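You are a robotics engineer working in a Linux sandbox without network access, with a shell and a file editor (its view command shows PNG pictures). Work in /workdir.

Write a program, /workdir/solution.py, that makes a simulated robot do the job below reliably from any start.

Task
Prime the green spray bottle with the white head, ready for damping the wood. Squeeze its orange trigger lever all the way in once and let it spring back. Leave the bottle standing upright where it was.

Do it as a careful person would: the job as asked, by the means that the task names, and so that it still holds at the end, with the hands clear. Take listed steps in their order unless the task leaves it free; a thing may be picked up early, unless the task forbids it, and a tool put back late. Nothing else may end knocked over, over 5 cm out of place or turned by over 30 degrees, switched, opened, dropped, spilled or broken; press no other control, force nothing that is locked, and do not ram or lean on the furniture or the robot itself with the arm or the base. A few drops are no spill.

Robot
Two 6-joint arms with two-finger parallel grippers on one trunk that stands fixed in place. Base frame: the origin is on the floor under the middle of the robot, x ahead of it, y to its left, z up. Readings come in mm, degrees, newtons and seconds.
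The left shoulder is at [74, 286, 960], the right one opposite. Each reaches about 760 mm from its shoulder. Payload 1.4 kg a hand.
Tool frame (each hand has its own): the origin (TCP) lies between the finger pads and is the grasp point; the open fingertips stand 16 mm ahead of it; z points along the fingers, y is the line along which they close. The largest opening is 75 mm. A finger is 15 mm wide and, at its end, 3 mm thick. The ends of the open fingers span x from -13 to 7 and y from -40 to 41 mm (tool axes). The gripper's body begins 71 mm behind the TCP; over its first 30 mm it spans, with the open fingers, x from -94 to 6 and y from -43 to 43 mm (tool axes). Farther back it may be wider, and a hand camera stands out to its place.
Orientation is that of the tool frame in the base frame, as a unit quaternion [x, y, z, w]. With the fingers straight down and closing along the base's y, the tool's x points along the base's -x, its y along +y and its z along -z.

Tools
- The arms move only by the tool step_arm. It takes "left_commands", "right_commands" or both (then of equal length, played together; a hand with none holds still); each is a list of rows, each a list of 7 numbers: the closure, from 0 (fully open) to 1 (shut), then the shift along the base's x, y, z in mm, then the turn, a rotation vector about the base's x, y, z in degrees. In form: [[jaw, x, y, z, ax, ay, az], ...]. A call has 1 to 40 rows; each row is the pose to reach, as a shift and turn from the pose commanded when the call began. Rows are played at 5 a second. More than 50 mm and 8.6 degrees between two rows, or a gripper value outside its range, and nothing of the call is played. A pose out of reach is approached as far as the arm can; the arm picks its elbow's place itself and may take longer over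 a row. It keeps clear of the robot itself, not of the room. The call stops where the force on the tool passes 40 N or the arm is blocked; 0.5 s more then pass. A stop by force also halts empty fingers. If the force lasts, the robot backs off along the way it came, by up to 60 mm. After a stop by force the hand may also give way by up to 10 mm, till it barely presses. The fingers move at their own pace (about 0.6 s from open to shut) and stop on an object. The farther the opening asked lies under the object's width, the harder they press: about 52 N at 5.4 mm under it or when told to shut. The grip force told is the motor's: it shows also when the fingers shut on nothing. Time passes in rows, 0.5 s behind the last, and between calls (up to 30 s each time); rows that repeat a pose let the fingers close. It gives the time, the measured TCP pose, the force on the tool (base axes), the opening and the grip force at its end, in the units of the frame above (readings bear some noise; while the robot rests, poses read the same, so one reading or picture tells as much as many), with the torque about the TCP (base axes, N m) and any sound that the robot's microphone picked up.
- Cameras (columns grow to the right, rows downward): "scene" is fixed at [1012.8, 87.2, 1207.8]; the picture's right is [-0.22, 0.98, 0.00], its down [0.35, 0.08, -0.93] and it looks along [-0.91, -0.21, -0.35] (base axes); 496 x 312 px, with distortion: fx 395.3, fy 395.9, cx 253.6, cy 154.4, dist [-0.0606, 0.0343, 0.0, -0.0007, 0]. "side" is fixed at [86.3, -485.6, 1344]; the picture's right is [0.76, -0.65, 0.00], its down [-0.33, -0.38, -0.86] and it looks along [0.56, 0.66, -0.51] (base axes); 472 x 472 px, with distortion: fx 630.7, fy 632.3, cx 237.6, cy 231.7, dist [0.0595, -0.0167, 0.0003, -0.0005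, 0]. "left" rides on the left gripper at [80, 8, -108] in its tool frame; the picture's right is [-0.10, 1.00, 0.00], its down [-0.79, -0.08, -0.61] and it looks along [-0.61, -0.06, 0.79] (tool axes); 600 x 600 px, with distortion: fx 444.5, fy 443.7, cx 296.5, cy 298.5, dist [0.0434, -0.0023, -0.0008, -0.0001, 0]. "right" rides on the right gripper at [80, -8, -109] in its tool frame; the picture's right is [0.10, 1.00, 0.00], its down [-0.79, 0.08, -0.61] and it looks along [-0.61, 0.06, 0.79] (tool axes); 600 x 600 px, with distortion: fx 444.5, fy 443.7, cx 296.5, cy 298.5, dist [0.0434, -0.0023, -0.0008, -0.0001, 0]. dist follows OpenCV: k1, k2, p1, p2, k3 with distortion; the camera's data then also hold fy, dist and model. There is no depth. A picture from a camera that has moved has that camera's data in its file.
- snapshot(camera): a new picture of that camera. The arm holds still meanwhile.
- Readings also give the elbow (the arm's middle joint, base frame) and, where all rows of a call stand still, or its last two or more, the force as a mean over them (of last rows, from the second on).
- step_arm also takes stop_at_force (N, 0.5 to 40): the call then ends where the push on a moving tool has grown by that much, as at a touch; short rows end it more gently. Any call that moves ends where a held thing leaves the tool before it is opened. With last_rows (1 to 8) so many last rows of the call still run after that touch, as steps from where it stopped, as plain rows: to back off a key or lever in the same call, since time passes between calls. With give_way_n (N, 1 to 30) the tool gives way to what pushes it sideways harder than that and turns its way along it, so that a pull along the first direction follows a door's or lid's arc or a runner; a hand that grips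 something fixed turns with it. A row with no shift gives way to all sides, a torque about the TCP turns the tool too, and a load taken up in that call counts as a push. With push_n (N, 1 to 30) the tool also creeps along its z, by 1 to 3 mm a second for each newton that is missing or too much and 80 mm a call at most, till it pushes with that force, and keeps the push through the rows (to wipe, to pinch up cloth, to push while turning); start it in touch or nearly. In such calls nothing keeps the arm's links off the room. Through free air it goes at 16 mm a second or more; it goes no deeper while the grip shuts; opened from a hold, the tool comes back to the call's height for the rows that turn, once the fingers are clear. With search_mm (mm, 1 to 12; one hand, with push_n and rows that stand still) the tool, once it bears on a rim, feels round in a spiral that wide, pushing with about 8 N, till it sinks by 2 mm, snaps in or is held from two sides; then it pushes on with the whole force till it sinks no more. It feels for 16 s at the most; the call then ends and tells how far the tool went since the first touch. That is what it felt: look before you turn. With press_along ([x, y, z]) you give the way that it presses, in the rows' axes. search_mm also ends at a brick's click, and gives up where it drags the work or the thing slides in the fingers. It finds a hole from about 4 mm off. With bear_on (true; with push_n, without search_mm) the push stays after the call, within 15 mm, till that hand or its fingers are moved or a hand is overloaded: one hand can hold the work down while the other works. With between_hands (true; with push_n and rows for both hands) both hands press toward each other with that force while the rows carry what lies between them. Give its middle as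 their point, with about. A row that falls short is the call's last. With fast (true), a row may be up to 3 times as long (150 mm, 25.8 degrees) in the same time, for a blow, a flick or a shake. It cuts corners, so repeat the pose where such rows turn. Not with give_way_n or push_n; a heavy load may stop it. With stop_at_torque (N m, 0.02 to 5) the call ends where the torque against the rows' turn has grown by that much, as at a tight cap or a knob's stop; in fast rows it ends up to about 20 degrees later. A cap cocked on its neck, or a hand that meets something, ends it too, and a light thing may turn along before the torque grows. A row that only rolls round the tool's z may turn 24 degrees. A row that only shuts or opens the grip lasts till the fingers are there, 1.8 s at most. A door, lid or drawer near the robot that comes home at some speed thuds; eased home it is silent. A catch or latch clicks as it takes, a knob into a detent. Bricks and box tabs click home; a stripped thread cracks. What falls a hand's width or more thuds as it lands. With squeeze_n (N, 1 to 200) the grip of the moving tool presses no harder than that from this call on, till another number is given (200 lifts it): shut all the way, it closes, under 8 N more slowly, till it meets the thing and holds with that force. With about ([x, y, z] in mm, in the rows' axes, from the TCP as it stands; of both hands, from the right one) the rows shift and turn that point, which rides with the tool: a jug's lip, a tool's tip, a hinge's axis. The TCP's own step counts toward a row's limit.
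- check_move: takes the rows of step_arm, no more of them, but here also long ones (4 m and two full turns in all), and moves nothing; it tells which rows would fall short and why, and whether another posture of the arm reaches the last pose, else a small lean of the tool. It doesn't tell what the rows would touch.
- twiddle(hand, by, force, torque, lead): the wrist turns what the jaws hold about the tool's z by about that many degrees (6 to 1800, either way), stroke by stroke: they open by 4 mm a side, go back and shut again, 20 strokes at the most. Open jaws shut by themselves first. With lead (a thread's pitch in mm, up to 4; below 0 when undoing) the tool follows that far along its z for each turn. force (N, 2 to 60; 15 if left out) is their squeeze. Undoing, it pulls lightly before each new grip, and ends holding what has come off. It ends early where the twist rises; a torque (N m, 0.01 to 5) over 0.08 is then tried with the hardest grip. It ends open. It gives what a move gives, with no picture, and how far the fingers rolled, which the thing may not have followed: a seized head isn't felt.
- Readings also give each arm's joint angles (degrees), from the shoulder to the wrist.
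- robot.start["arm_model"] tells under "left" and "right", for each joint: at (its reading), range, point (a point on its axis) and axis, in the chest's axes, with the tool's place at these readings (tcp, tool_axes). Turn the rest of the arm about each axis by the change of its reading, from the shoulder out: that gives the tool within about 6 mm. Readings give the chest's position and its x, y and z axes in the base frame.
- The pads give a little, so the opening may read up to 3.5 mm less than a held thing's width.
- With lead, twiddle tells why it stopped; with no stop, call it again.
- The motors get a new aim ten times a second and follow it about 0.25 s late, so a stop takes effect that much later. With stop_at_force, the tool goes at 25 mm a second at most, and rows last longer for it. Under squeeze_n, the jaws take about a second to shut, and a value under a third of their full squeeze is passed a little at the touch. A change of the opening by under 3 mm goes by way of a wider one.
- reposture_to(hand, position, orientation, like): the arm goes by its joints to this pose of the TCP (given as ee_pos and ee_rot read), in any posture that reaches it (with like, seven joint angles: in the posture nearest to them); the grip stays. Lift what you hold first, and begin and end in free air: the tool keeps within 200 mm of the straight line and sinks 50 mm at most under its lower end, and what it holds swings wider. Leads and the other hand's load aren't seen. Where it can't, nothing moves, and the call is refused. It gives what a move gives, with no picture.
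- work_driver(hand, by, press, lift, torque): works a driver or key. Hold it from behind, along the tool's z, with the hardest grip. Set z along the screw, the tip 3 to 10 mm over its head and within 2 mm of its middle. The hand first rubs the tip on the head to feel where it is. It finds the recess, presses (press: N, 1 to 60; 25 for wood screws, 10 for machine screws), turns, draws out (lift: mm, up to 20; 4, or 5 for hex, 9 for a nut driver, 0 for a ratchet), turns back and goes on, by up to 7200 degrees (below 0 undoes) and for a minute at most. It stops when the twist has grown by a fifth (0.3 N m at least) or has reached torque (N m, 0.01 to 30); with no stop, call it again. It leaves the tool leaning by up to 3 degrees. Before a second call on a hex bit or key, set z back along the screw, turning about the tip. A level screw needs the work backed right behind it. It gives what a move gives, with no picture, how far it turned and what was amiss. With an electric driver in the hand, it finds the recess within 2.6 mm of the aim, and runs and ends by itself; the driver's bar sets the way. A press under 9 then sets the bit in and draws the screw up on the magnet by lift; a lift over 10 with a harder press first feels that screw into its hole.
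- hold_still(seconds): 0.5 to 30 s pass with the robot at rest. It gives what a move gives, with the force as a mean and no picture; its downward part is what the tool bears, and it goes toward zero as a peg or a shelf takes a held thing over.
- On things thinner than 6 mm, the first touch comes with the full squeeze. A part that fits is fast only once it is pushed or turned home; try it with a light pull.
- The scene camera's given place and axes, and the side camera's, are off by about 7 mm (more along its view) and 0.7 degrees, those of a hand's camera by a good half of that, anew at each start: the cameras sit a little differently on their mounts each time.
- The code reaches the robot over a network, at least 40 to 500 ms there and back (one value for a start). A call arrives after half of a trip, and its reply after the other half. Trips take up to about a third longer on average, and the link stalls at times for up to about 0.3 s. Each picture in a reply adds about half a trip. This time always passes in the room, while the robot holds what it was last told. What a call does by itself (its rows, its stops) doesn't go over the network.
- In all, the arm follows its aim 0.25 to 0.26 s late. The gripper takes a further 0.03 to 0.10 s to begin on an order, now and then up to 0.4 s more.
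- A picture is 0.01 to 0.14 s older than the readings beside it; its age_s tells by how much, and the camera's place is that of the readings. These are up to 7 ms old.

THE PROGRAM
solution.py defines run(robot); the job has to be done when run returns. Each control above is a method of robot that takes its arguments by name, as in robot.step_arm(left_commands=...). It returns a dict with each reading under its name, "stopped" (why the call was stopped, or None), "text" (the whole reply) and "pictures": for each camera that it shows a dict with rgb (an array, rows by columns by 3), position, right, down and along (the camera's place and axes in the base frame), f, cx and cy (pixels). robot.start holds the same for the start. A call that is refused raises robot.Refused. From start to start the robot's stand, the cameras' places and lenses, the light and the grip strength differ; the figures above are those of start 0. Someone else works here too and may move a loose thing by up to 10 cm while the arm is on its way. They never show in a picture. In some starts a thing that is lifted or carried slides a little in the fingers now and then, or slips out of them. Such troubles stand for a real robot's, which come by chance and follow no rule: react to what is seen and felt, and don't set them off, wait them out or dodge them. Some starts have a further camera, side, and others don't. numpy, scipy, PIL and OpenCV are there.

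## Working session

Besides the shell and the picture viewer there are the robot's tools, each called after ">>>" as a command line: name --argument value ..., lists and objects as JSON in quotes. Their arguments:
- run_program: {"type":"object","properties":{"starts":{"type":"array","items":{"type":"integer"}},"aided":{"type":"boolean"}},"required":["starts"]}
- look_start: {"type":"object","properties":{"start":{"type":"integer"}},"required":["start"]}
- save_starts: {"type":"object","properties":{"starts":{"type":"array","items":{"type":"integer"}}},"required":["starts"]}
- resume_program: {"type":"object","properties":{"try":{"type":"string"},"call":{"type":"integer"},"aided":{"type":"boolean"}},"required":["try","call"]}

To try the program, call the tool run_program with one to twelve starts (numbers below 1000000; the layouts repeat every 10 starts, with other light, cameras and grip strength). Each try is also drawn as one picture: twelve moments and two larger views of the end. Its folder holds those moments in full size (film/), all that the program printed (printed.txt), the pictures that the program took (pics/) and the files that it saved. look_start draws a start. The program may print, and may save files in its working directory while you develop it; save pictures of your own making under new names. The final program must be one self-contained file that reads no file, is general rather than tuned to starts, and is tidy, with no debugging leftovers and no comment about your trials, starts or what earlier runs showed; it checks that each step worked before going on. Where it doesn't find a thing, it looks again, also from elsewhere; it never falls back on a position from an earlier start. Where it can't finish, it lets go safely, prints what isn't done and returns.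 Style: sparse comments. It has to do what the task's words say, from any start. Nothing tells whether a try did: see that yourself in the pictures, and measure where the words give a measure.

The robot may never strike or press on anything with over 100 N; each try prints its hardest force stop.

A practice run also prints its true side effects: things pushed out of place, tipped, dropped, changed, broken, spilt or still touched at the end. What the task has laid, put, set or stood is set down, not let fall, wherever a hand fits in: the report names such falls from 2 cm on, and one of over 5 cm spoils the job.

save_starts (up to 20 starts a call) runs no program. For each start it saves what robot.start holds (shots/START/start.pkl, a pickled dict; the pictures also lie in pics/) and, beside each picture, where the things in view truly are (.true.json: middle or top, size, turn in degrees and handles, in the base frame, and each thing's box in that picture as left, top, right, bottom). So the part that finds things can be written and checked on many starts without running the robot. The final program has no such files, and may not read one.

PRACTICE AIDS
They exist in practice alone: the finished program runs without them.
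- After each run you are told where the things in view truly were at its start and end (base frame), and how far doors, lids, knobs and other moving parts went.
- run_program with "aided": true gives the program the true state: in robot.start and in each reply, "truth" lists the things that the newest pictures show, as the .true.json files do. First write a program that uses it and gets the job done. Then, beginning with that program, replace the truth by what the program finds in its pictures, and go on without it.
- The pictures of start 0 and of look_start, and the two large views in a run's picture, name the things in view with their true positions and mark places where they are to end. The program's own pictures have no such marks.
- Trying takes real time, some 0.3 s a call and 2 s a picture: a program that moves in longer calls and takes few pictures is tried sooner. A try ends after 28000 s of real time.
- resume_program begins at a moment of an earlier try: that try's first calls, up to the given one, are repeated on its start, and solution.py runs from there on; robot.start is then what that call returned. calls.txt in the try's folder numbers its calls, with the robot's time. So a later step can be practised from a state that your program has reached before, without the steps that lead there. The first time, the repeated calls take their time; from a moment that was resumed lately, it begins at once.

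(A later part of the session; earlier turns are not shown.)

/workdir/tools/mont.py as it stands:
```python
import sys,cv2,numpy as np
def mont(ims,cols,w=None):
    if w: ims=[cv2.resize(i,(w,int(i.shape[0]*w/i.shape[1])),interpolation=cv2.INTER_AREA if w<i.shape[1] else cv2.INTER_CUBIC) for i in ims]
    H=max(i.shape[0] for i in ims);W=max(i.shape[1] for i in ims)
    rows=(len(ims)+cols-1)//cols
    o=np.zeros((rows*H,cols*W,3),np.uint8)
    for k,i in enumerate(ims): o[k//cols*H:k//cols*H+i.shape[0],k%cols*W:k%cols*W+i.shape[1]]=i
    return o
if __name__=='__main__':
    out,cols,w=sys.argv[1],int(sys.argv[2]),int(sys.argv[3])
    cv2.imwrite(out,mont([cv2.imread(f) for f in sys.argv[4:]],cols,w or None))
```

```bash
cd /workdir && ls -la . tools runs && cat tools/part1.py
```

```text
.:
total 52
drwxr-xr-x  8 agent agent  4096 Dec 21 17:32 .
drwxr-xr-x 22 root  root   4096 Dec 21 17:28 ..
drwxr-xr-x  2 agent agent  4096 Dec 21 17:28 pics
drwxr-xr-x  7 agent agent  4096 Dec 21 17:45 runs
drwxr-xr-x 22 agent agent  4096 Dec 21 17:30 shots
-rw-r--r--  1 agent agent 18380 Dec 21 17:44 solution.py
drwxr-xr-x  3 agent agent  4096 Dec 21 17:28 start0
drwxr-xr-x  2 agent agent  4096 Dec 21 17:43 tools
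drwxr-xr-x  2 agent agent  4096 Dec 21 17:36 v

runs:
total 28
drwxr-xr-x 7 agent agent 4096 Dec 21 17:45 .
drwxr-xr-x 8 agent agent 4096 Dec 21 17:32 ..
drwxr-xr-x 4 agent agent 4096 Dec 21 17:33 002_start0
drwxr-xr-x 4 agent agent 4096 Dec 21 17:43 003_start0
drwxr-xr-x 4 agent agent 4096 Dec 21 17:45 004_start1
drwxr-xr-x 4 agent agent 4096 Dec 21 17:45 004_start4
drwxr-xr-x 4 agent agent 4096 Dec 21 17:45 004_start7

tools:
total 84
drwxr-xr-x 2 agent agent  4096 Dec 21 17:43 .
drwxr-xr-x 8 agent agent  4096 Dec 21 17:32 ..
-rw-r--r-- 1 agent agent  2058 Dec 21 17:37 fing.py
-rw-r--r-- 1 agent agent  1544 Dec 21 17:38 fit0.py
-rw-r--r-- 1 agent agent  2150 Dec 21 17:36 joint.py
-rw-r--r-- 1 agent agent  1538 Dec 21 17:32 kin.py
-rw-r--r-- 1 agent agent  6932 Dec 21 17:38 model.py
-rw-r--r-- 1 agent agent   613 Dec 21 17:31 mont.py
-rw-r--r-- 1 agent agent 16800 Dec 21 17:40 part1.py
-rw-r--r-- 1 agent agent  5876 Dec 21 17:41 part2.py
-rw-r--r-- 1 agent agent  1843 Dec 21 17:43 replay.py
-rw-r--r-- 1 agent agent  1282 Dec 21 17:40 t_find.py
-rw-r--r-- 1 agent agent   897 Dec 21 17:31 z1.py
-rw-r--r-- 1 agent agent   622 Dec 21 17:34 z2.py
-rw-r--r-- 1 agent agent  1044 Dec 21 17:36 z3.py
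"""Prime the spray bottle: pinch its trigger against its neck once, then let go.

A shape model of the bottle is fitted to the pictures. The fixed cameras give its rough place;
the hand's camera, calibrated on the fingertips, steers the level hand around neck and trigger.
Units are mm and degrees.
"""
from collections import namedtuple

import cv2
import numpy as np
from scipy.ndimage import map_coordinates
from scipy.optimize import least_squares
from scipy.spatial.transform import Rotation

GREEN, ORANGE, WHITE = 1, 2, 3
UP = np.array([0.0, 0.0, 1.0])

# Bottle frame: origin in the middle of the foot, x toward the nozzle, z up.
BODY = [(1, 33.5, 21.2), (8, 40.8, 25.8), (75, 40.8, 26.1), (87, 39.3, 25.1), (97, 35.0, 22.4),
        (107, 30.5, 19.8), (117, 25.5, 18.4), (127, 20.2, 17.3), (135, 15.8, 15.2),
        (141, 13.7, 13.5), (148, 13.2, 13.1), (166, 13.2, 13.2)]  # height, half length, half width
COLLAR = np.array([0.0, 0.0, 176.0])
PIVOT = np.array([36.0, 0.0, 203.0])
FULL_STROKE = 20.0
# The TCP's place for the pinch; low enough for the wedge-shaped fingers to pass under the head.
PINCH = np.array([14.5, 0.0, 154.0])
PINCH_SHORT = 4.0

# Tool frame: outline of the open +y finger near its tip, as the hand's camera sees it.
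FINGER = np.array([[4.7, 45.8, -9.4], [4.7, 40.7, 16.5], [4.7, 37.5, 15.9], [-5.4, 37.5, 15.9],
                   [-19.9, 37.5, 0.0]])
OPENING = 75.0
STANDOFF = 170.0
SQUEEZE_N = 35

Part = namedtuple("Part", "name colour corners rounding")
Outline = namedtuple("Outline", "points pixels normals rounding colour on_lever")
Sighting = namedtuple("Sighting", "pose lever score match")


class Setback(Exception):
    """A step did not work."""


class Pose:
    def __init__(self, pos, rot):
        self.pos, self.rot = np.array(pos, float), rot

    def apply(self, points):
        return self.rot.apply(points) + self.pos

    def inverse(self):
        return Pose(-self.rot.inv().apply(self.pos), self.rot.inv())

    def __mul__(self, other):
        return Pose(self.apply(other.pos), self.rot * other.rot)

    def nudged(self, shift, turn, about):
        """Shifted, and turned about one of its own points."""
        rot = Rotation.from_rotvec(turn, degrees=True) * self.rot
        return Pose(self.apply(about) + shift - rot.apply(about), rot)


def turn_between(start, end):
    return (end * start.inv()).as_rotvec(degrees=True)


def about_z(angle):
    return Rotation.from_euler("z", angle, degrees=True)


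def ramp(value, zero, one):
    return np.clip((value - zero) / (one - zero), 0, 1)


def sample(image, pixels, order=1):
    return map_coordinates(image, [pixels[..., 1], pixels[..., 0]], order=order, mode="nearest")


def grid(reach, step):
    line = np.arange(-reach, reach + step / 2, step)
    return np.stack(np.meshgrid(line, line), -1).reshape(-1, 2)


# ---------------------------------------------------------------- the bottle's shape

def ring(z, a, b):
    power = 2 / (2 + 0.5 * ramp(z, 150, 95))
    angle = np.linspace(0, 2 * np.pi, 32, endpoint=False)
    unit = np.c_[np.cos(angle), np.sin(angle)]
    return np.c_[np.sign(unit) * abs(unit) ** power * [a, b], np.full(len(angle), z)]


def slab(profile, half_width):
    return np.array([[x, y, z] for x, z in profile for y in (-half_width, half_width)], float)


PARTS = [Part("body", GREEN, np.r_[ring(*a), ring(*b)], 0) for a, b in zip(BODY, BODY[1:])] + [
    Part("collar", ORANGE, np.r_[ring(166.1, 16.1, 16.1), ring(184, 16.1, 16.1)], 0),
    Part("stem", ORANGE, np.r_[ring(184, 10.7, 10.7), ring(196, 10.7, 10.7)], 0),
    Part("lever", ORANGE, slab([(32.7, 201), (38.7, 202.5), (45, 178.1), (41.3, 178.7)], 5.3), 1.5),
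    Part("lever", ORANGE, slab([(41.3, 178.7), (45, 178.1), (42.3, 160.2), (39.7, 160.2)], 5.3), 1.5),
    Part("nozzle", ORANGE, slab([(45.3, 211.1), (55.7, 211.1), (55.7, 223.3), (45.3, 223.3)], 6.4), 1.5),
    Part("head", WHITE, slab([(-17, 198), (10, 199), (41, 209), (41, 222), (-20, 221), (-28, 213)], 10), 3),
    Part("head", WHITE, slab([(-17, 198), (-28, 213), (-35.5, 190), (-33, 187)], 10), 3),
]


def pull_lever(points, angle):
    return Rotation.from_euler("y", angle, degrees=True).apply(points - PIVOT) + PIVOT


def back_to_front(eye):
    def rank(part):
        if part.name in ("head", "nozzle"):
            return 0 if eye[2] < 198 else 4, (part.name == "nozzle") * (eye[0] - 44)
        if part.name == "lever":
            return 3 if eye[0] > 25 else 1, 0
        return 2, -abs(part.corners[:, 2].mean() - eye[2])
    return sorted(PARTS, key=rank)


# ---------------------------------------------------------------- seeing

def camera_pose(picture):
    axes = np.array([picture["right"], picture["down"], picture["along"]], float)
    return Pose(picture["position"], Rotation.from_matrix(axes.T))


class View:
    """One picture with its camera and its maps of green and orange."""

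    def __init__(self, picture, camera=None, tool=None, opening=OPENING):
        self.camera = camera or camera_pose(picture)
        self.tool, self.opening = tool, opening
        self.focal = np.array([picture["f"], picture.get("fy", picture["f"])], float)
        self.centre = np.array([picture["cx"], picture["cy"]], float)
        self.dist = np.zeros(5) if picture.get("dist") is None else np.array(picture["dist"], float)
        image = cv2.GaussianBlur(np.asarray(picture["rgb"], np.float32), (0, 0), 0.7)
        greys = image[::4, ::4].reshape(-1, 3)
        greys = greys[(greys.min(1) > 30) & (greys.max(1) < 240)]
        if len(greys):
            image /= np.median(greys / greys.mean(1, keepdims=True), 0)
        self.image = image
        hue, sat, val = cv2.split(cv2.cvtColor(image / 255, cv2.COLOR_RGB2HSV))
        self.green = ramp(hue, 75, 95) * ramp(hue, 170, 155) * ramp(sat, 0.1, 0.45) * ramp(val, 0.03, 0.08)
        self.orange = ramp(hue, 10, 18) * ramp(hue, 58, 48) * ramp(sat, 0.12, 0.62) * ramp(val, 0.08, 0.16)

    def project(self, points, camera=None):
        local = (camera or self.camera).inverse().apply(points)
        depth = np.maximum(local[:, 2], 1)
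        x, y = local[:, 0] / depth, local[:, 1] / depth
        k1, k2, p1, p2, k3 = self.dist
        r2 = np.minimum(x * x + y * y, 1.5)
        gain = 1 + r2 * (k1 + r2 * (k2 + r2 * k3))
        bent = np.c_[x * gain + 2 * p1 * x * y + p2 * (r2 + 2 * x * x),
                     y * gain + 2 * p2 * x * y + p1 * (r2 + 2 * y * y)]
        return bent * self.focal + self.centre, depth

    def point_at(self, pixel, depth):
        flat = (np.array([[pixel]], float) - self.centre) / self.focal
        return self.camera.apply(np.r_[cv2.undistortPoints(flat, np.eye(3), self.dist)[0, 0], 1] * depth)

    def tint(self, colour, pixels):
        """How much the pixels (one outline point per first index) look like their point's colour."""
        result = np.empty(pixels.shape[:-1])
        for wanted, image in ((GREEN, self.green), (ORANGE, self.orange)):
            result[colour == wanted] = sample(image, pixels[colour == wanted])
        return result

    def behind_fingers(self, points):
        if self.tool is None:
            return np.zeros(len(points), bool)
        to_tool = self.tool.inverse()
        eye, points = to_tool.apply(self.camera.pos), to_tool.apply(points)
        sideways = points[:, 1] - eye[1]
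        share = (np.copysign(self.opening / 2, sideways) - eye[1]) / (sideways + 1e-9)
        x, _, z = (eye + share[:, None] * (points - eye)).T
        return (share < 0.95) & (z < 18) & (x < 20) & (x > -8 - 0.9 * (16 - z))


def outline(view, pose, lever=0.0, spacing=3.0):
    """Points along the visible rims of the green and orange parts."""
    labels = np.zeros(view.green.shape, np.uint8)
    pieces = []
    for part in back_to_front(pose.inverse().apply(view.camera.pos)):
        corners = pull_lever(part.corners, lever) if part.name == "lever" else part.corners
        pixels, depth = view.project(pose.apply(corners))
        hull = cv2.convexHull(pixels.astype(np.float32), returnPoints=False)[:, 0]
        rounding = part.rounding * view.focal[0] / max(depth.mean(), 50)
        polygon = np.round(np.clip(pixels[hull], -5000, 5000) * 16).astype(np.int32)
        cv2.fillConvexPoly(labels, polygon, part.colour, shift=4)
        if rounding > 0.7:
            cv2.polylines(labels, [polygon], True, part.colour, round(2 * rounding - 0.5), shift=4)
        if part.colour == WHITE:
            continue
        after = np.roll(hull, -1)
        sides = pixels[after] - pixels[hull]
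        lengths = np.linalg.norm(sides, axis=1) + 1e-9
        run = np.r_[0, np.cumsum(lengths)]
        marks = np.arange(spacing / 2, run[-1], max(spacing, run[-1] / 400))
        side = np.searchsorted(run, marks) - 1
        share = ((marks - run[side]) / lengths[side])[:, None]
        spots = pixels[hull[side]] + share * sides[side]
        normals = sides[side][:, ::-1] * [1, -1] / lengths[side, None]
        normals *= np.sign(((spots - pixels[hull].mean(0)) * normals).sum(1))[:, None]
        points = (1 - share) * part.corners[hull[side]] + share * part.corners[after[side]]
        pieces.append((points, spots + rounding * normals, normals, np.full(len(side), rounding),
                       np.full(len(side), part.colour), np.full(len(side), part.name == "lever"),
                       np.full(len(side), part.name in ("lever", "nozzle"))))
    *fields, slim = map(np.concatenate, zip(*pieces))
    rim = Outline(*fields)
    inner = sample(labels, rim.pixels - 1.5 * rim.normals, 0)
    outer = sample(labels, rim.pixels + 2.5 * rim.normals, 0)
    keep = (outer == 0) | (outer == GREEN) & (rim.colour == ORANGE)
    keep |= (outer == WHITE) & slim & (abs(rim.normals[:, 0]) > 0.6)
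    keep &= (inner == rim.colour) & ((rim.pixels > 3) & (rim.pixels < np.array(labels.shape[::-1]) - 4)).all(1)
    keep &= ~view.behind_fingers(pose.apply(posed_points(rim, lever)))
    return Outline(*(field[keep] for field in rim))


def posed_points(rim, lever):
    return np.where(rim.on_lever[:, None], pull_lever(rim.points, lever), rim.points)


def edge_offsets(view, rim, reach):
    """For each outline point: how far outward its colour ends, and whether such an edge was found."""
    steps = np.arange(-reach - 3, reach + 3.01, 0.5)
    pixels = rim.pixels[:, None] + steps[None, :, None] * rim.normals[:, None]
    rgb = np.stack([sample(view.image[..., k], pixels) for k in range(3)], -1)
    tint = view.tint(rim.colour, pixels)
    contrast = np.linalg.norm(rgb[:, 7:-5] - rgb[:, 5:-7], axis=-1)
    inside = np.maximum.reduce([tint[:, :-12], tint[:, 2:-10], tint[:, 4:-8]])
    drop = np.clip(inside - np.maximum(tint[:, 10:-2], tint[:, 12:]), 0, 1)
    steps = steps[6:-6]
    best = (contrast * drop * np.exp(-0.5 * (steps / reach) ** 2)).argmax(1)
    weight = contrast ** 2 * (abs(steps - steps[best, None]) <= 1.5) + 1e-9
    rows = np.arange(len(best))
    return (weight * steps).sum(1) / weight.sum(1), (drop[rows, best] > 0.15) & (contrast[rows, best] > 3)


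def fit(view, guess, turn_doubt, lever=0.0, lever_doubt=0.01):
    """Pull the model's outline onto the picture's edges. The doubts say how far the guess may be off."""
    state = np.zeros(7)
    stiffness = 3 / np.r_[60, 60, 60, turn_doubt, lever_doubt]
    px_per_mm = view.focal[0] / max(view.project(guess.apply(COLLAR[None]))[1][0], 50)

    def model(x):
        return guess.nudged(x[:3], x[3:6], COLLAR), lever + x[6]

    for reach in np.maximum(np.array([5, 4, 3, 2, 1.2, 1]) * px_per_mm, 3):
        rim = outline(view, *model(state))
        offsets, found = edge_offsets(view, rim, reach)
        if found.sum() < 30:
            return None
        rim, offsets = Outline(*(field[found] for field in rim)), offsets[found]

        def misfit(x):
            pose, angle = model(x)
            pixels = view.project(pose.apply(posed_points(rim, angle)))[0]
            return ((pixels - rim.pixels) * rim.normals).sum(1) + rim.rounding - offsets

        now = misfit(state)
        slopes = np.stack([(misfit(state + 0.01 * axis) - now) / 0.01 for axis in np.eye(7)], 1)
        step = np.zeros(7)
        for _ in range(5):
            weight = 1 / np.sqrt(1 + ((now + slopes @ step) / (reach / 3)) ** 2)
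            step = -np.linalg.lstsq(np.r_[slopes * weight[:, None], np.diag(stiffness)],
                                    np.r_[now * weight, state * stiffness], rcond=None)[0]
        state += step

    rim = outline(view, *model(state))
    offsets, found = edge_offsets(view, rim, 3)
    hits = found & (abs(offsets) < max(1.3, 0.6 * px_per_mm))
    match = min(hits[rim.colour == c].sum() / max((rim.colour == c).sum(), 15) for c in (GREEN, ORANGE))
    return Sighting(*model(state), hits.sum() - 0.5 * (~hits).sum(), match)


def collar_spots(view):
    """The thickest orange patches that border on green, as (pixel, radius)."""
    orange = cv2.morphologyEx((view.orange > 0.6).astype(np.uint8), cv2.MORPH_CLOSE, np.ones((2, 2)))
    green = cv2.morphologyEx((view.green > 0.6).astype(np.uint8), cv2.MORPH_OPEN, np.ones((4, 4)))
    radius = cv2.distanceTransform(orange, cv2.DIST_L2, 5)
    radius[cv2.distanceTransform(1 - green, cv2.DIST_L2, 5) > 1.7 * radius + 3] = 0
    for _ in range(3):
        _, size, _, pixel = cv2.minMaxLoc(radius)
        if size < 2.5:
            return
        yield np.array(pixel, float), size
        cv2.circle(radius, pixel, int(3 * size), 0, -1)


def rough_poses(view, pixel, size):
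    """Upright poses, the likeliest first, that put the collar near this pixel."""
    depth = view.focal[0] * 10.5 / size
    px_per_mm = view.focal[0] / depth
    shifts = grid(10, 2) * px_per_mm
    results = []
    for heading in range(0, 360, 20):
        pose = Pose(view.point_at(pixel, depth) - COLLAR, about_z(heading))
        rim = outline(view, pose, spacing=4 * px_per_mm)
        if len(rim.points) < 20:
            continue
        best = []
        for scale in 1.07 ** np.arange(-5, 6):
            spots = (pixel + scale * (rim.pixels - pixel))[:, None] + shifts
            across = (2 * px_per_mm * rim.normals)[:, None]
            agree = view.tint(rim.colour, spots - across) - view.tint(rim.colour, spots + across)
            score = np.where(rim.colour == ORANGE, 2, 1) @ (agree - 0.2)
            place = view.point_at(pixel + shifts[score.argmax()], depth / scale)
            best.append((score.max(), Pose(place - COLLAR, pose.rot)))
        results.append(max(best, key=lambda entry: entry[0]))
    return [pose for _, pose in sorted(results, key=lambda entry: -entry[0])]


def find_bottle(view):
    tilt_doubt = 1 if view.tool is None else 5
    best = None
    for pixel, size in collar_spots(view):
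        for guess in rough_poses(view, pixel, size)[:4]:
            seen = fit(view, guess, [tilt_doubt, tilt_doubt, 40])
            if seen and seen.match > 0.5 and (best is None or seen.score > best.score):
                best = seen
        if best and best.match > 0.7:
            break
    return best


def calibrate_mount(views, nominal):
    """The hand camera's pose in the tool frame, from the open fingertips in its pictures."""
    slopes = []
    for view in views:
        shade = np.log(view.image.mean(2) + 10)
        slopes.append((cv2.Sobel(shade, -1, 1, 0), cv2.Sobel(shade, -1, 0, 1)))
    share = np.linspace(0.02, 0.98, 25)[:, None]
    fingers, seen = [], []
    for corners in (FINGER, FINGER * [1, -1, 1]):
        points = np.concatenate([a + (b - a) * (share if np.linalg.norm(b - a) > 5 else share[4::8])
                                 for a, b in zip(corners, corners[1:])])
        pixels = views[0].project(points, nominal)[0]
        normals = np.gradient(pixels, axis=0)[:, ::-1] * [1, -1]
        normals /= np.linalg.norm(normals, axis=1, keepdims=True)
        shift = np.zeros(2)
        for shifts in (grid(0.1 * views[0].focal[0], 1), grid(1.5, 0.25)):
            spots = pixels + (shift + shifts)[:, None]
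            score = sum(np.sqrt(abs(sample(dx, spots) * normals[:, 0] + sample(dy, spots) * normals[:, 1]))
                        for dx, dy in slopes).mean(1)
            shift = shift + shifts[score.argmax()]
        fingers.append(points)
        seen.append(pixels.mean(0) + shift)

    def misfit(x):
        camera = nominal.nudged(x[:3], x[3:], np.zeros(3))
        off = [views[0].project(points, camera)[0].mean(0) - spot for points, spot in zip(fingers, seen)]
        return np.r_[np.ravel(off) / 0.5, x[:3] / 3, x[3:] / 1]

    result = least_squares(misfit, np.zeros(6))
    print('mount', result.x.round(1), round(result.cost, 1))
    if result.cost > 20:
        raise Setback("the fingertips are not where the hand's camera should see them")
    return nominal.nudged(result.x[:3], result.x[3:], np.zeros(3))
```

```bash
cd /workdir && cat tools/part2.py && echo ------- && diff <(cat tools/part1.py) solution.py | head -120; cat tools/replay.py; cat tools/t_find.py
```

```text
# ---------------------------------------------------------------- moving

class Arm:
    def __init__(self, robot, side):
        self.robot, self.side = robot, side
        self.read(robot.start)
        self.home = self.pose
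        self.shoulder = np.add(robot.start["chest position"], robot.start["arm_model"][side]["point"][0])
        picture = robot.start["pictures"][side]
        self.nominal_mount = self.pose.inverse() * camera_pose(picture)
        self.mount = None
        self.first_view = View(picture)

    def read(self, reply):
        self.pose = Pose(reply[self.side + "_ee_pos"], Rotation.from_quat(reply[self.side + "_ee_rot"]))
        self.opening = reply[self.side + "_gripper_width"]
        self.grip = reply[self.side + "_grasp_force"]

    def play(self, rows, **options):
        rows = [[float(value) for value in row] for row in rows]
        reply = self.robot.step_arm(**{self.side + "_commands": rows}, **options)
        self.read(reply)
        print('   ', reply['time_s'], self.pose.pos, reply[self.side + '_joint angles'], reply[self.side + '_wrist_force'], self.opening, self.grip)
        if reply["stopped"]:
            raise Setback(f"the {self.side} arm was stopped: {reply['stopped']}")

    def move(self, target, stride=25.0):
        shift, turn = target.pos - self.pose.pos, turn_between(self.pose.rot, target.rot)
        count = min(int(max(np.linalg.norm(shift) / stride, np.linalg.norm(turn) / 5)) + 2, 39)
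        shares = np.linspace(0, 1, count + 1)[1:]
        shares = (shares + (1 - np.cos(np.pi * shares)) / 2) / 2
        self.play([[0, *(share * shift), *(share * turn)] for share in [*shares, 1]])

    def set_jaws(self, openings, **options):
        self.play([[np.clip(1 - opening / OPENING, 0, 1), 0, 0, 0, 0, 0, 0] for opening in openings], **options)

    def back_off(self, distance):
        self.move(self.pose * Pose([0, 0, -distance], Rotation.identity()), stride=15)

    def park(self):
        self.move(Pose([self.home.pos[0], self.shoulder[1], self.home.pos[2] + 20], self.home.rot))

    def view(self):
        picture = self.robot.snapshot(camera=self.side)["pictures"][self.side]
        tool = camera_pose(picture) * self.nominal_mount.inverse()
        if self.mount is None:
            self.mount = calibrate_mount([View(picture), self.first_view], self.nominal_mount)
        return View(picture, tool * self.mount, tool, self.opening)

    def look(self, last=None):
        view = self.view()
        sightings = [find_bottle(view), last and fit(view, last.pose, [2, 2, 2])]
        sightings = [seen for seen in sightings if seen and seen.match > 0.5]
        if not sightings:
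            raise Setback("the hand's camera does not see the bottle")
        return max(sightings, key=lambda seen: seen.score)


def upright(pose):
    nozzle = pose.rot.apply([1, 0, 0])
    return Pose(pose.apply(COLLAR) - COLLAR, about_z(np.degrees(np.arctan2(nozzle[1], nozzle[0]))))


def pinch_pose(bottle, way, gap=0.0):
    """The level hand, coming along the bottle's y (way is 1 or -1), this far short of the pinch."""
    ahead = np.array([0.0, way, 0.0])
    axes = Rotation.from_matrix(np.c_[-UP, np.cross(UP, ahead), ahead])
    return bottle * Pose(PINCH - (PINCH_SHORT + gap) * ahead, axes)


def choose_approach(arms, bottle):
    """The arm and the way in that bend the wrist least."""
    def straightness(choice):
        arm, way = choice
        hand = pinch_pose(bottle, way)
        reach = (hand.apply([0, 0, -200]) - arm.shoulder)[:2]
        return reach @ hand.rot.apply(UP)[:2] / np.linalg.norm(reach)
    return max(((arm, way) for arm in arms for way in (1, -1)), key=straightness)


def close_in(arm, way):
    """Steer the open fingers around neck and trigger, looking again after every step."""
    seen = None
    for _ in range(25):
        seen = arm.look(seen)
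        goal = pinch_pose(seen.pose, way)
        height, side, depth = goal.inverse().apply(arm.pose.pos)
        gap, askew = -depth, np.linalg.norm(turn_between(arm.pose.rot, goal.rot))
        astray = max(abs(height), abs(side))
        print(f'gap {gap:.1f} up {-height:.1f} side {side:.1f} askew {askew:.1f} match {seen.match:.2f}', seen.pose.apply(COLLAR).round(1), seen.pose.rot.as_euler('zyx', degrees=True).round(1))
        if abs(gap) < 2 and astray < 2 and askew < 3:
            return seen
        if gap < 45 and (astray > 10 or askew > 12):
            arm.back_off(70 - gap)
            continue
        if astray < 2.5 + 0.3 * max(gap - 25, 0) and askew < 3 + 0.1 * gap:
            gap = max(gap - np.clip(0.45 * gap, 17, 45), 0)
        arm.move(pinch_pose(seen.pose, way, max(gap, 0)), stride=np.clip(gap / 4, 6, 20))
    raise Setback("the fingers did not get around the trigger")


def run(robot):
    arms = [Arm(robot, "left"), Arm(robot, "right")]
    bottle = upright(find_bottle(View(robot.start["pictures"]["scene"])).pose)
    arm, way = choose_approach(arms, bottle)
    for other in arms:
        if other is not arm:
            other.park()
    arm.move(pinch_pose(bottle, way, STANDOFF))
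    seen = close_in(arm, way)
    robot.snapshot(camera='scene')

    def report(tag, guess):
        view = arm.view()
        s = fit(view, seen.pose, [2, 2, 2], guess, 15)
        print(tag, arm.opening, arm.grip, s and (round(s.lever, 1), round(s.match, 2), (s.pose.apply(COLLAR) - seen.pose.apply(COLLAR)).round(1), turn_between(seen.pose.rot, s.pose.rot).round(1)))
    report('before', 0)
    for opening, guess in ((64, 0), (60, 6), (56, 14)):
        arm.set_jaws([opening] * 2, squeeze_n=SQUEEZE_N)
        report(opening, guess)
    arm.set_jaws([52, 48, 0, 0], squeeze_n=SQUEEZE_N)
    report('shut', 19)
    robot.snapshot(camera='scene')
    arm.set_jaws(list(np.arange(arm.opening + 3, OPENING, 4)) + [OPENING] * 2)
    report('open', 0)
    arm.back_off(120)
-------
361a362,385
> import pickle
> def jac(robot,side,q):
>     m=robot.start['arm_model'][side];R=Rotation.identity();t=np.zeros(3);A=[];P=[]
>     for a,p,q0,qi in zip(m['axis'],m['point'],m['at'],q):
>         a=np.array(a);p=np.array(p)
>         if not a.any(): continue
>         A.append(R.apply(a));P.append(R.apply(p)+t)
>         r=Rotation.from_rotvec(a*(qi-q0),degrees=True);t=t+R.apply(p-r.apply(p));R=R*r
>     tcp=R.apply(m['tcp'])+t;A=np.array(A)
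>     return np.r_[np.radians(np.cross(A,tcp-np.array(P))).T,A.T]
> def run(robot):
>     np.set_printoptions(precision=2,suppress=True,linewidth=200)
>     log=[]
>     def go(side,d,n):
>         return robot.step_arm(**{side+'_commands':[[0,*map(float,np.array(d)*min(k/n,1))] for k in range(1,n+2)]})
>     s=robot.start
>     go('left',[0,300-s['left_ee_pos'][1],20,0,0,0],10)
>     r=go('right',[*(np.array([470,-90,1090])-s['right_ee_pos']),0,-90,0],18)
>     def st(r): return np.array(r['right_ee_pos']),Rotation.from_quat(r['right_ee_rot']),np.array(r['right_joint angles'])
>     for dq in [[2,2,2,4,4,4],[2,2,2,4,4,4],[-2,-2,-2,-4,-4,-4],[-2,-2,-2,-4,-4,-4],[2,2,2,4,4,4],[.5,.5,.5,1,1,1],[.3,.3,.3,.5,.5,.5],[-.5,-.5,-.5,-1,-1,-1],[-.5,-.5,-.5,-1,-1,-1],[-.5,-.5,-.5,-1,-1,-1],[2,-2,2,-4,4,-4],[-2,2,-2,4,-4,4]]:
>         p0,R0,q0=st(r);full=np.insert(np.array(dq,float),2,0);J=jac(robot,'right',q0+full/2)
>         r=go('right',J@dq,4);p1,R1,q1=st(r)
>         print(dq,'lost',np.array(dq)-np.delete(q1-q0,2),np.array(dq)-np.linalg.solve(J,np.r_[p1-p0,turn_between(R0,R1)]))
>     r2=robot.hold_still(seconds=2);print(st(r2)[2]-st(r)[2],st(r2)[0]-st(r)[0],st(r)[2])
import sys,pickle,json,time,glob,os,re;sys.path.insert(0,'.');sys.path.insert(0,'tools')
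from solution import *
from mont import mont
np.set_printoptions(precision=1,suppress=True,linewidth=200)
def load(f):
    p=json.load(open(f[:-4]+'.json'));p['rgb']=cv2.imread(f)[...,::-1].copy();return p
NOM={'right':Pose([80,-8,-109],Rotation.from_matrix(np.array([[.102,.995,0],[-.787,.08,-.61],[-.609,.059,.791]]).T)),
     'left':Pose([80,8,-109],Rotation.from_matrix(np.array([[-.102,.995,0],[-.787,-.08,-.61],[-.609,-.059,.791]]).T))}
def views(run,side='right'):
    fs=sorted(glob.glob(f'{run}/pics/*_{side}.png'));ps=[load(f) for f in fs]
    m=calibrate_mount([View(ps[1]),View(ps[0])],NOM[side]);out=[]
    for p in ps[1:]:
        tool=camera_pose(p)*NOM[side].inverse();out.append(View(p,tool*m,tool))
    return out
def draw(v,s,box=None,size=640):
    rim=outline(v,s.pose,s.lever);e,ok=edge_offsets(v,rim,3)
    c,z=v.project(s.pose.apply([[15,0,180.]]));r=int(58*v.focal[0]/z[0]);x0,y0=c[0]-r;k=size/2/r
    M=np.array([[k,0,-x0*k],[0,k,-y0*k]])
    im=cv2.warpAffine((255*np.clip(v.image[...,::-1]/255,0,1)**.65).astype(np.uint8),M,(size,size),flags=cv2.INTER_CUBIC)
    for q,o,d in zip(rim.pixels,ok,e): cv2.circle(im,tuple(int(round(t)) for t in (q-[x0,y0])*k),1,((255,0,0) if abs(d)<1.5 else (0,255,255)) if o else (0,0,255),-1)
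    return im
def show(s): return 'NONE' if s is None else f"{s.pose.apply(COLLAR)} {s.pose.rot.as_euler('zyx',degrees=True)} lever {s.lever:.1f} sc {s.score} m {s.match:.2f}"
if __name__=='__main__':
    ims=[];last=None
    for v in views(sys.argv[1]):
        a=find_bottle(v);b=last and fit(v,last.pose,[2,2,2]);print(show(a),'|',show(b))
        last=max([s for s in(a,b) if s],key=lambda s:s.score);ims.append(draw(v,last))
    cv2.imwrite('v/a.png',mont([ims[int(i)] for i in sys.argv[2:]],3))
import sys,pickle,json,time,glob;sys.path.insert(0,'.');sys.path.insert(0,'tools')
from solution import *
np.set_printoptions(precision=1,suppress=True,linewidth=200)
def show(s,t0): return 'NONE' if s is None else f"{s.pose.apply(COLLAR)-t0} {s.pose.rot.as_euler('zyx',degrees=True)} sc {s.score} m {s.match:.2f}"
d0=pickle.load(open('shots/0/start.pkl','rb'))
if __name__=='__main__':
  for name,c,r in pickle.load(open('runs/002_start0/log.pkl','rb')):
    tool=camera_pose(r['pictures'][c])*(camera_pose(d0['pictures'][c]).inverse()*Pose(d0[c+'_ee_pos'],Rotation.from_quat(d0[c+'_ee_rot']))) if c in('left','right') else None
    t=time.time();v=View(r['pictures'][c],tool=tool);s=find_bottle(v);print(name,c,show(s,[565,-101,976]),round(time.time()-t,1))
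    if tool and name!='half': calibrate_mount([v],tool.inverse()*v.camera)
  for i in sorted(int(x.split('/')[1]) for x in glob.glob('shots/*')):
    d=pickle.load(open(f'shots/{i}/start.pkl','rb'))
    t0=np.array([x for x in json.load(open(f'shots/{i}/pics/000_scene.true.json'))['things'] if x['name']=='water spray bottle'][0]['centre'])+[0,-9,64]
    for c in('scene','side'):
        if c in d['pictures']:
            t=time.time();s=find_bottle(View(d['pictures'][c]));print(i,c,show(s,t0),round(time.time()-t,1))
```

```bash
cd /workdir && export OMP_NUM_THREADS=1 OPENBLAS_NUM_THREADS=1 && cat tools/part1.py tools/part2.py > solution.py && cat runs/003_start0/printed.txt | cut -c1-220 | head -70; python tools/replay.py runs/003_start0 0 2 3 4 6 9; ls runs/003_start0/pics
```

```text
    4.6 [ 270.2  300.7 1016.3] [-0.2, -3.5, 0.0, 99.7, 83.8, 89.9, -0.3] [2.0, -0.7, 1.0] 75.1 0.1
    9.8 [401.3 -76.  960.6] [52.3, 12.5, 0.0, 149.0, -71.5, 143.2, 0.8] [0.3, 0.2, 1.9] 75.1 0.1
mount [-1.4  1.7 -0.1 -0.1 -0.3 -0.7] 0.6
gap 172.1 up 22.4 side 13.6 askew 4.0 match 0.74 [ 577.5 -102.2  953.2] [90.7  2.5 -2. ]
    14.5 [443.  -91.8 935.3] [43.8, 18.9, 0.0, 145.6, -71.4, 133.5, -0.3] [-2.9, -0.8, 3.0] 75.1 0.0
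gap 130.8 up 14.1 side -4.3 askew 5.5 match 0.78 [ 577.3 -103.3  948.7] [89.5 -2.4  0.4]
    18.2 [487.6 -86.9 922. ] [39.4, 30.9, 0.0, 137.8, -80.9, 129.6, -1.2] [-2.1, -1.0, 2.0] 75.1 0.0
gap 88.8 up -9.4 side 5.6 askew 5.1 match 0.60 [ 582.5 -101.1  950.5] [93.6  1.8 -0. ]
    22.4 [528.3 -89.9 923.7] [33.5, 30.5, 0.0, 130.6, -69.2, 120.3, 0.5] [-0.4, 0.2, -2.0] 75.1 0.1
gap 49.4 up -9.7 side 0.5 askew 1.3 match 0.52 [ 583.8 -101.4  953.1] [93.9  2.3  0.4]
    26.5 [551.3 -89.2 933.7] [31.3, 30.7, 0.0, 125.3, -63.4, 117.2, 1.6] [-0.7, -0.7, -0.8] 75.1 0.1
gap 26.5 up -0.1 side -0.6 askew 0.9 match 0.52 [ 583.4 -101.6  954.4] [93.4  2.2  0.9]
    30.4 [568.3 -85.8 941.6] [30.6, 32.3, 0.0, 120.9, -61.7, 117.2, 2.2] [-3.2, -1.2, 1.5] 75.1 0.0
gap 7.2 up 9.3 side 3.1 askew 7.9 match 0.52 [ 583.6 -101.3  952.7] [99.7  6.1  0.1]
    34.3 [570.1 -88.5 925.6] [27.7, 31.5, 0.0, 121.2, -56.3, 108.3, 3.1] [2.6, 3.1, -1.9] 75.1 0.1
gap 4.2 up -9.1 side -0.5 askew 7.6 match 0.65 [ 580.9 -102.1  956. ] [91.9  4.1 -0.2]
    38.2 [568.3 -90.9 934.6] [30.3, 31.3, 0.0, 120.0, -55.8, 117.9, 2.7] [-2.0, -2.3, 0.8] 75.1 0.0
gap 5.9 up -0.9 side -4.1 askew 4.5 match 0.57 [581.7 -99.8 956.4] [96.8  5.8 -0.9]
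    41.9 [568.1 -84.5 930.5] [29.6, 31.1, 0.0, 120.0, -54.3, 113.2, 2.3] [1.1, 1.3, -1.7] 75.1 0.0
gap 5.5 up -4.5 side 4.4 askew 2.4 match 0.64 [ 581.3 -102.4  956.1] [94.3  5.  -0.4]
    45.7 [569.4 -88.9 935.7] [29.6, 30.8, 0.0, 120.0, -54.9, 114.7, 2.3] [1.0, 0.4, -2.3] 75.1 0.0
gap 5.3 up 0.2 side -0.6 askew 1.7 match 0.51 [ 581.2 -102.1  956.7] [93.3  4.5 -0.5]
    49.3 [571.9 -89.4 937.6] [29.8, 31.2, 0.0, 119.3, -55.2, 116.2, 2.3] [-3.7, -2.3, 1.4] 75.1 0.0
gap 4.5 up 3.3 side -3.0 askew 2.9 match 0.55 [ 581.7 -100.8  955.8] [92.8  2.2  0.8]
    53.2 [574.7 -87.6 938.4] [30.4, 33.6, 0.0, 119.1, -61.0, 118.3, 1.9] [-1.7, -2.0, 0.9] 75.1 0.0
Traceback (most recent call last):
  File "solution.py", line 473, in run
    seen = close_in(arm, way)
  File "solution.py", line 448, in close_in
    seen = arm.look(seen)
  File "solution.py", line 418, in look
    raise Setback("the hand's camera does not see the bottle")
<run_path>.Setback: the hand's camera does not see the bottle
mount [-1.3  1.1  0.  -0.2 -0.3 -0.2] 0.2
[ 577.6 -103.   952.7] [89.   1.3 -1.5] lever -0.0 sc 143.0 m 0.75 | NONE
[ 577.4 -104.4  948.1] [89.5 -2.3  0.9] lever 0.0 sc 168.0 m 0.78 | [ 576.2 -104.5  947.5] [89.9 -0.9  0.9] lever 0.0 sc 154.5 m 0.71
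[ 583.  -102.3  950.4] [93.4  1.6  0.4] lever -0.0 sc 127.0 m 0.60 | [ 579.7 -102.6  949.9] [89.5 -0.5  0.8] lever -0.0 sc 106.5 m 0.54
NONE | [ 584.3 -102.7  952.7] [94.1  2.4  0.8] lever -0.0 sc 148.5 m 0.51
[ 583.4 -103.   953.3] [94.3  2.8  1.3] lever -0.0 sc 188.5 m 0.51 | [ 582.5 -103.1  952.7] [94.3  2.7  1.5] lever -0.0 sc 161.0 m 0.50
[ 584.  -102.4  952.3] [99.7  6.   0.6] lever 0.0 sc 184.5 m 0.52 | [ 581.6 -103.   952.6] [93.8  3.   1.5] lever 0.0 sc 151.5 m 0.44
[ 580.8 -103.4  955.8] [-54.3   3.5  -0.1] lever 0.0 sc 234.0 m 0.54 | [ 587.1 -101.9  956.7] [96.9  4.   0.6] lever -0.0 sc 175.5 m 0.50
[ 582. -101.  956.] [97.   6.  -0.5] lever -0.0 sc 151.5 m 0.57 | [ 583.1 -101.4  956.4] [-55.1   5.9  -0.2] lever 0.0 sc 175.5 m 0.23
[ 581.5 -103.7  955.6] [94.  5.  0.] lever -0.0 sc 199.0 m 0.62 | [ 583.6 -103.8  955.6] [-54.5   6.4  -0.2] lever -0.0 sc 192.5 m 0.33
[ 582.4 -103.2  956.3] [95.   5.3 -0.3] lever -0.0 sc 160.0 m 0.55 | [ 583.9 -102.9  956. ] [93.8  2.4  1.1] lever -0.0 sc 223.0 m 0.47
[ 582.3 -102.   955.5] [93.   2.3  1.2] lever -0.0 sc 220.0 m 0.56 | [ 582.2 -102.   955.1] [93.5  2.6  1.2] lever 0.0 sc 178.5 m 0.43
NONE | [ 579.5 -101.3  954.6] [93.3  1.2  1.7] lever 0.0 sc 154.0 m 0.46
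000_left.json
000_left.png
000_right.json
000_right.png
000_scene.json
000_scene.png
000_side.json
000_side.png
004_right.json
004_right.png
006_right.json
006_right.png
009_right.json
009_right.png
011_right.json
011_right.png
014_right.json
014_right.png
016_right.json
016_right.png
019_right.json
019_right.png
021_right.json
021_right.png
024_right.json
024_right.png
026_right.json
026_right.png
029_right.json
029_right.png
031_right.json
031_right.png
```

View /workdir/v/a.png

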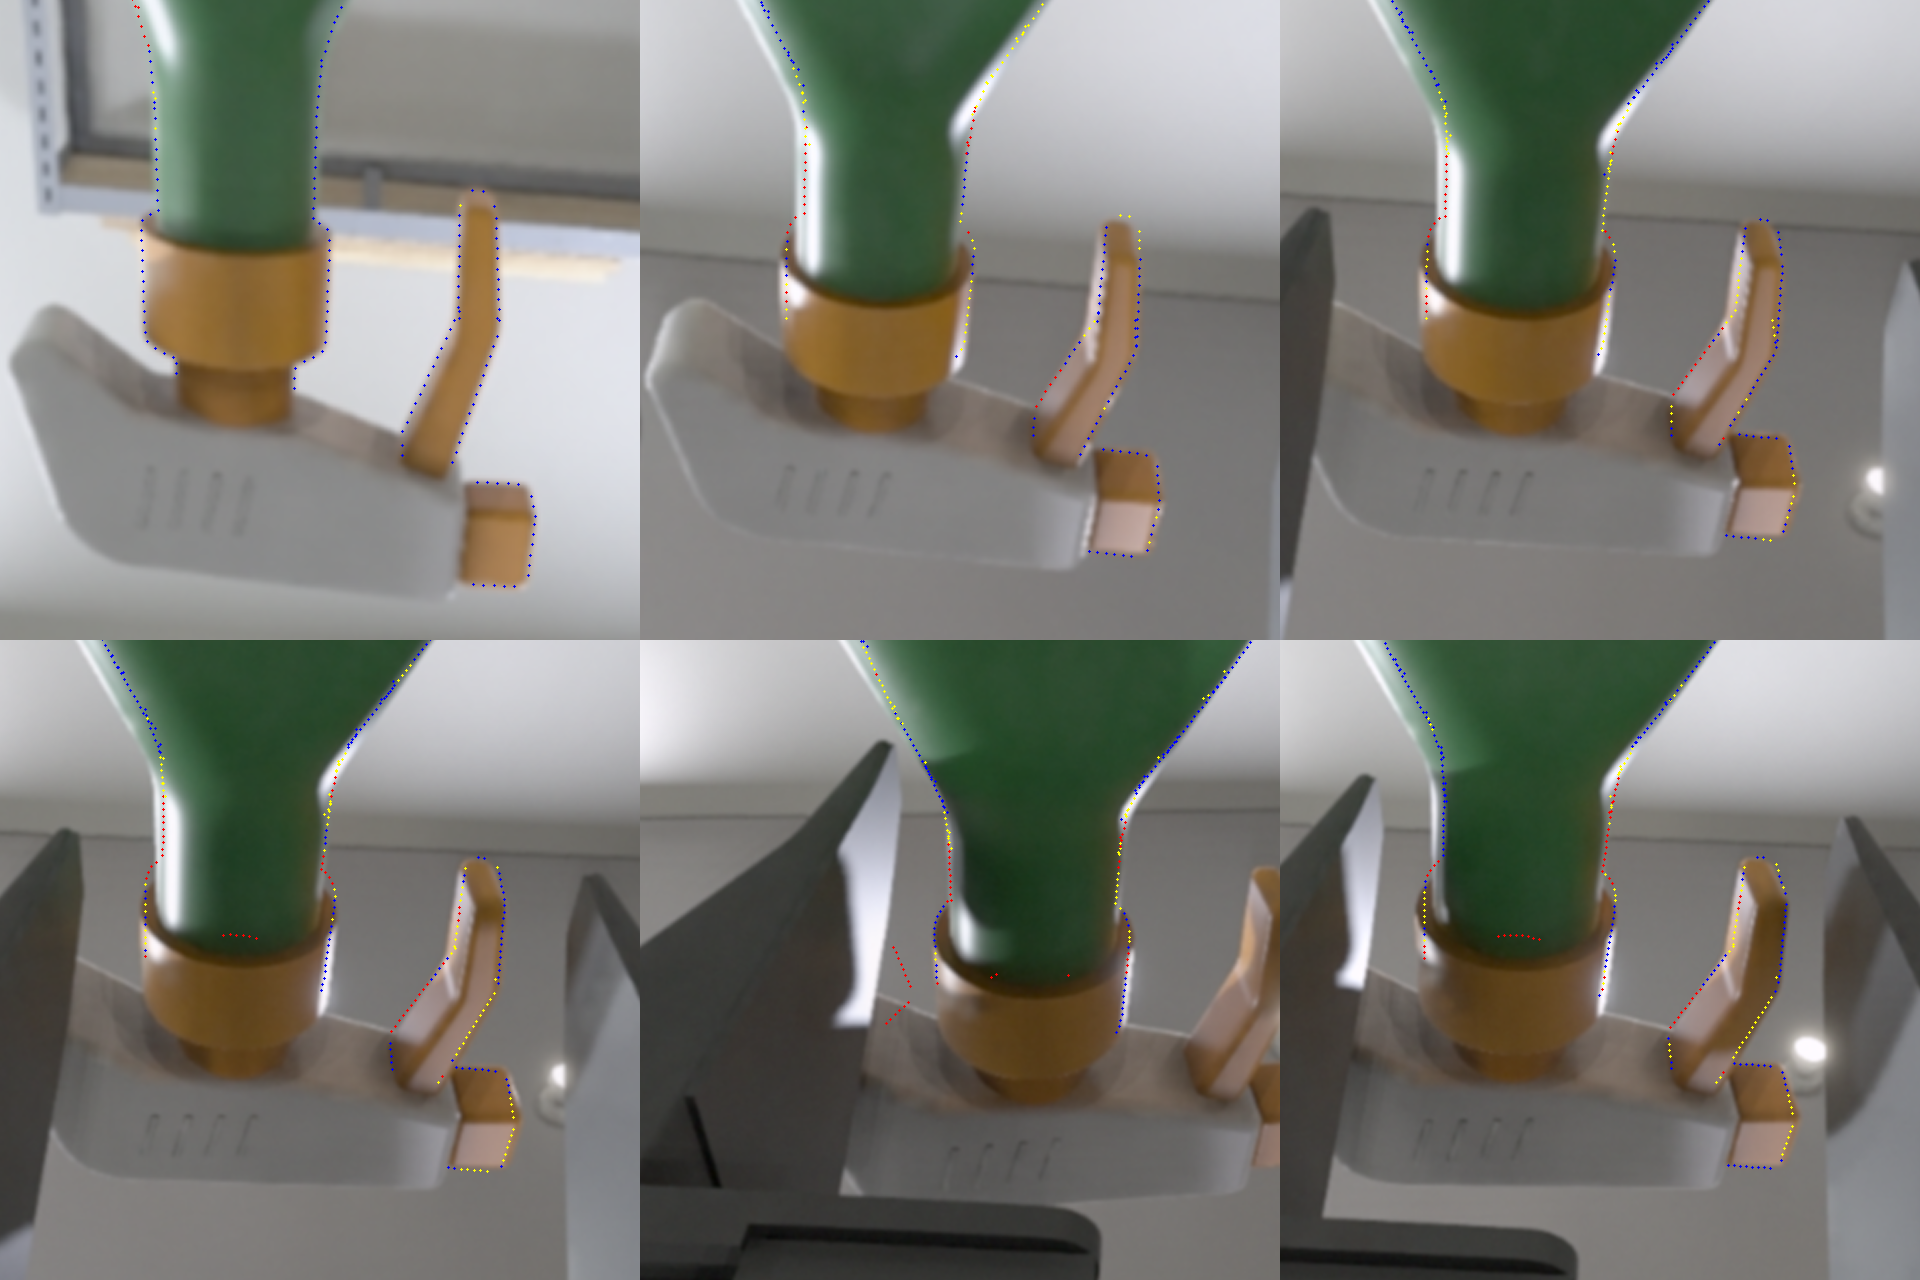

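```bash
cd /workdir && cat runs/003_start0/calls.txt | cut -c1-160 | head -40; cat > solution.py <<'E'
import numpy as np
def run(robot):
    def j(ops,**k):
        r=robot.step_arm(right_commands=[[float(np.clip(1-o/75,0,1)),0,0,0,0,0,0] for o in ops],**k)
        print(ops,r['time_s'],r['right_ee_pos'],r['right_gripper_width'],r['right_grasp_force'],r['right_wrist_force'],r['stopped']);
        robot.snapshot(camera='right');robot.snapshot(camera='side');return r
    for o in (68,63,59,55,51,47): j([o,o],squeeze_n=35)
    r=j([0,0,0],squeeze_n=35);print(r['text'])
    r=j([0,0,0],squeeze_n=60)
    j(list(np.arange(r['right_gripper_width']+3,75,4))+[75,75])
    robot.step_arm(right_commands=[[0,-12*k,0,0,0,0,0] for k in range(1,11)])
E
```

```text
1 4.6 s step_arm
2 9.8 s step_arm
3 10.2 s snapshot
4 14.5 s step_arm
5 15.0 s snapshot
6 18.2 s step_arm
7 18.8 s snapshot
8 22.4 s step_arm
9 22.9 s snapshot
10 26.5 s step_arm
11 26.9 s snapshot
12 30.4 s step_arm
13 30.9 s snapshot
14 34.3 s step_arm
15 34.8 s snapshot
16 38.2 s step_arm
17 38.8 s snapshot
18 41.9 s step_arm
19 42.4 s snapshot
20 45.7 s step_arm
21 46.2 s snapshot
22 49.3 s step_arm
23 49.9 s snapshot
24 53.2 s step_arm
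25 53.7 s snapshot
```

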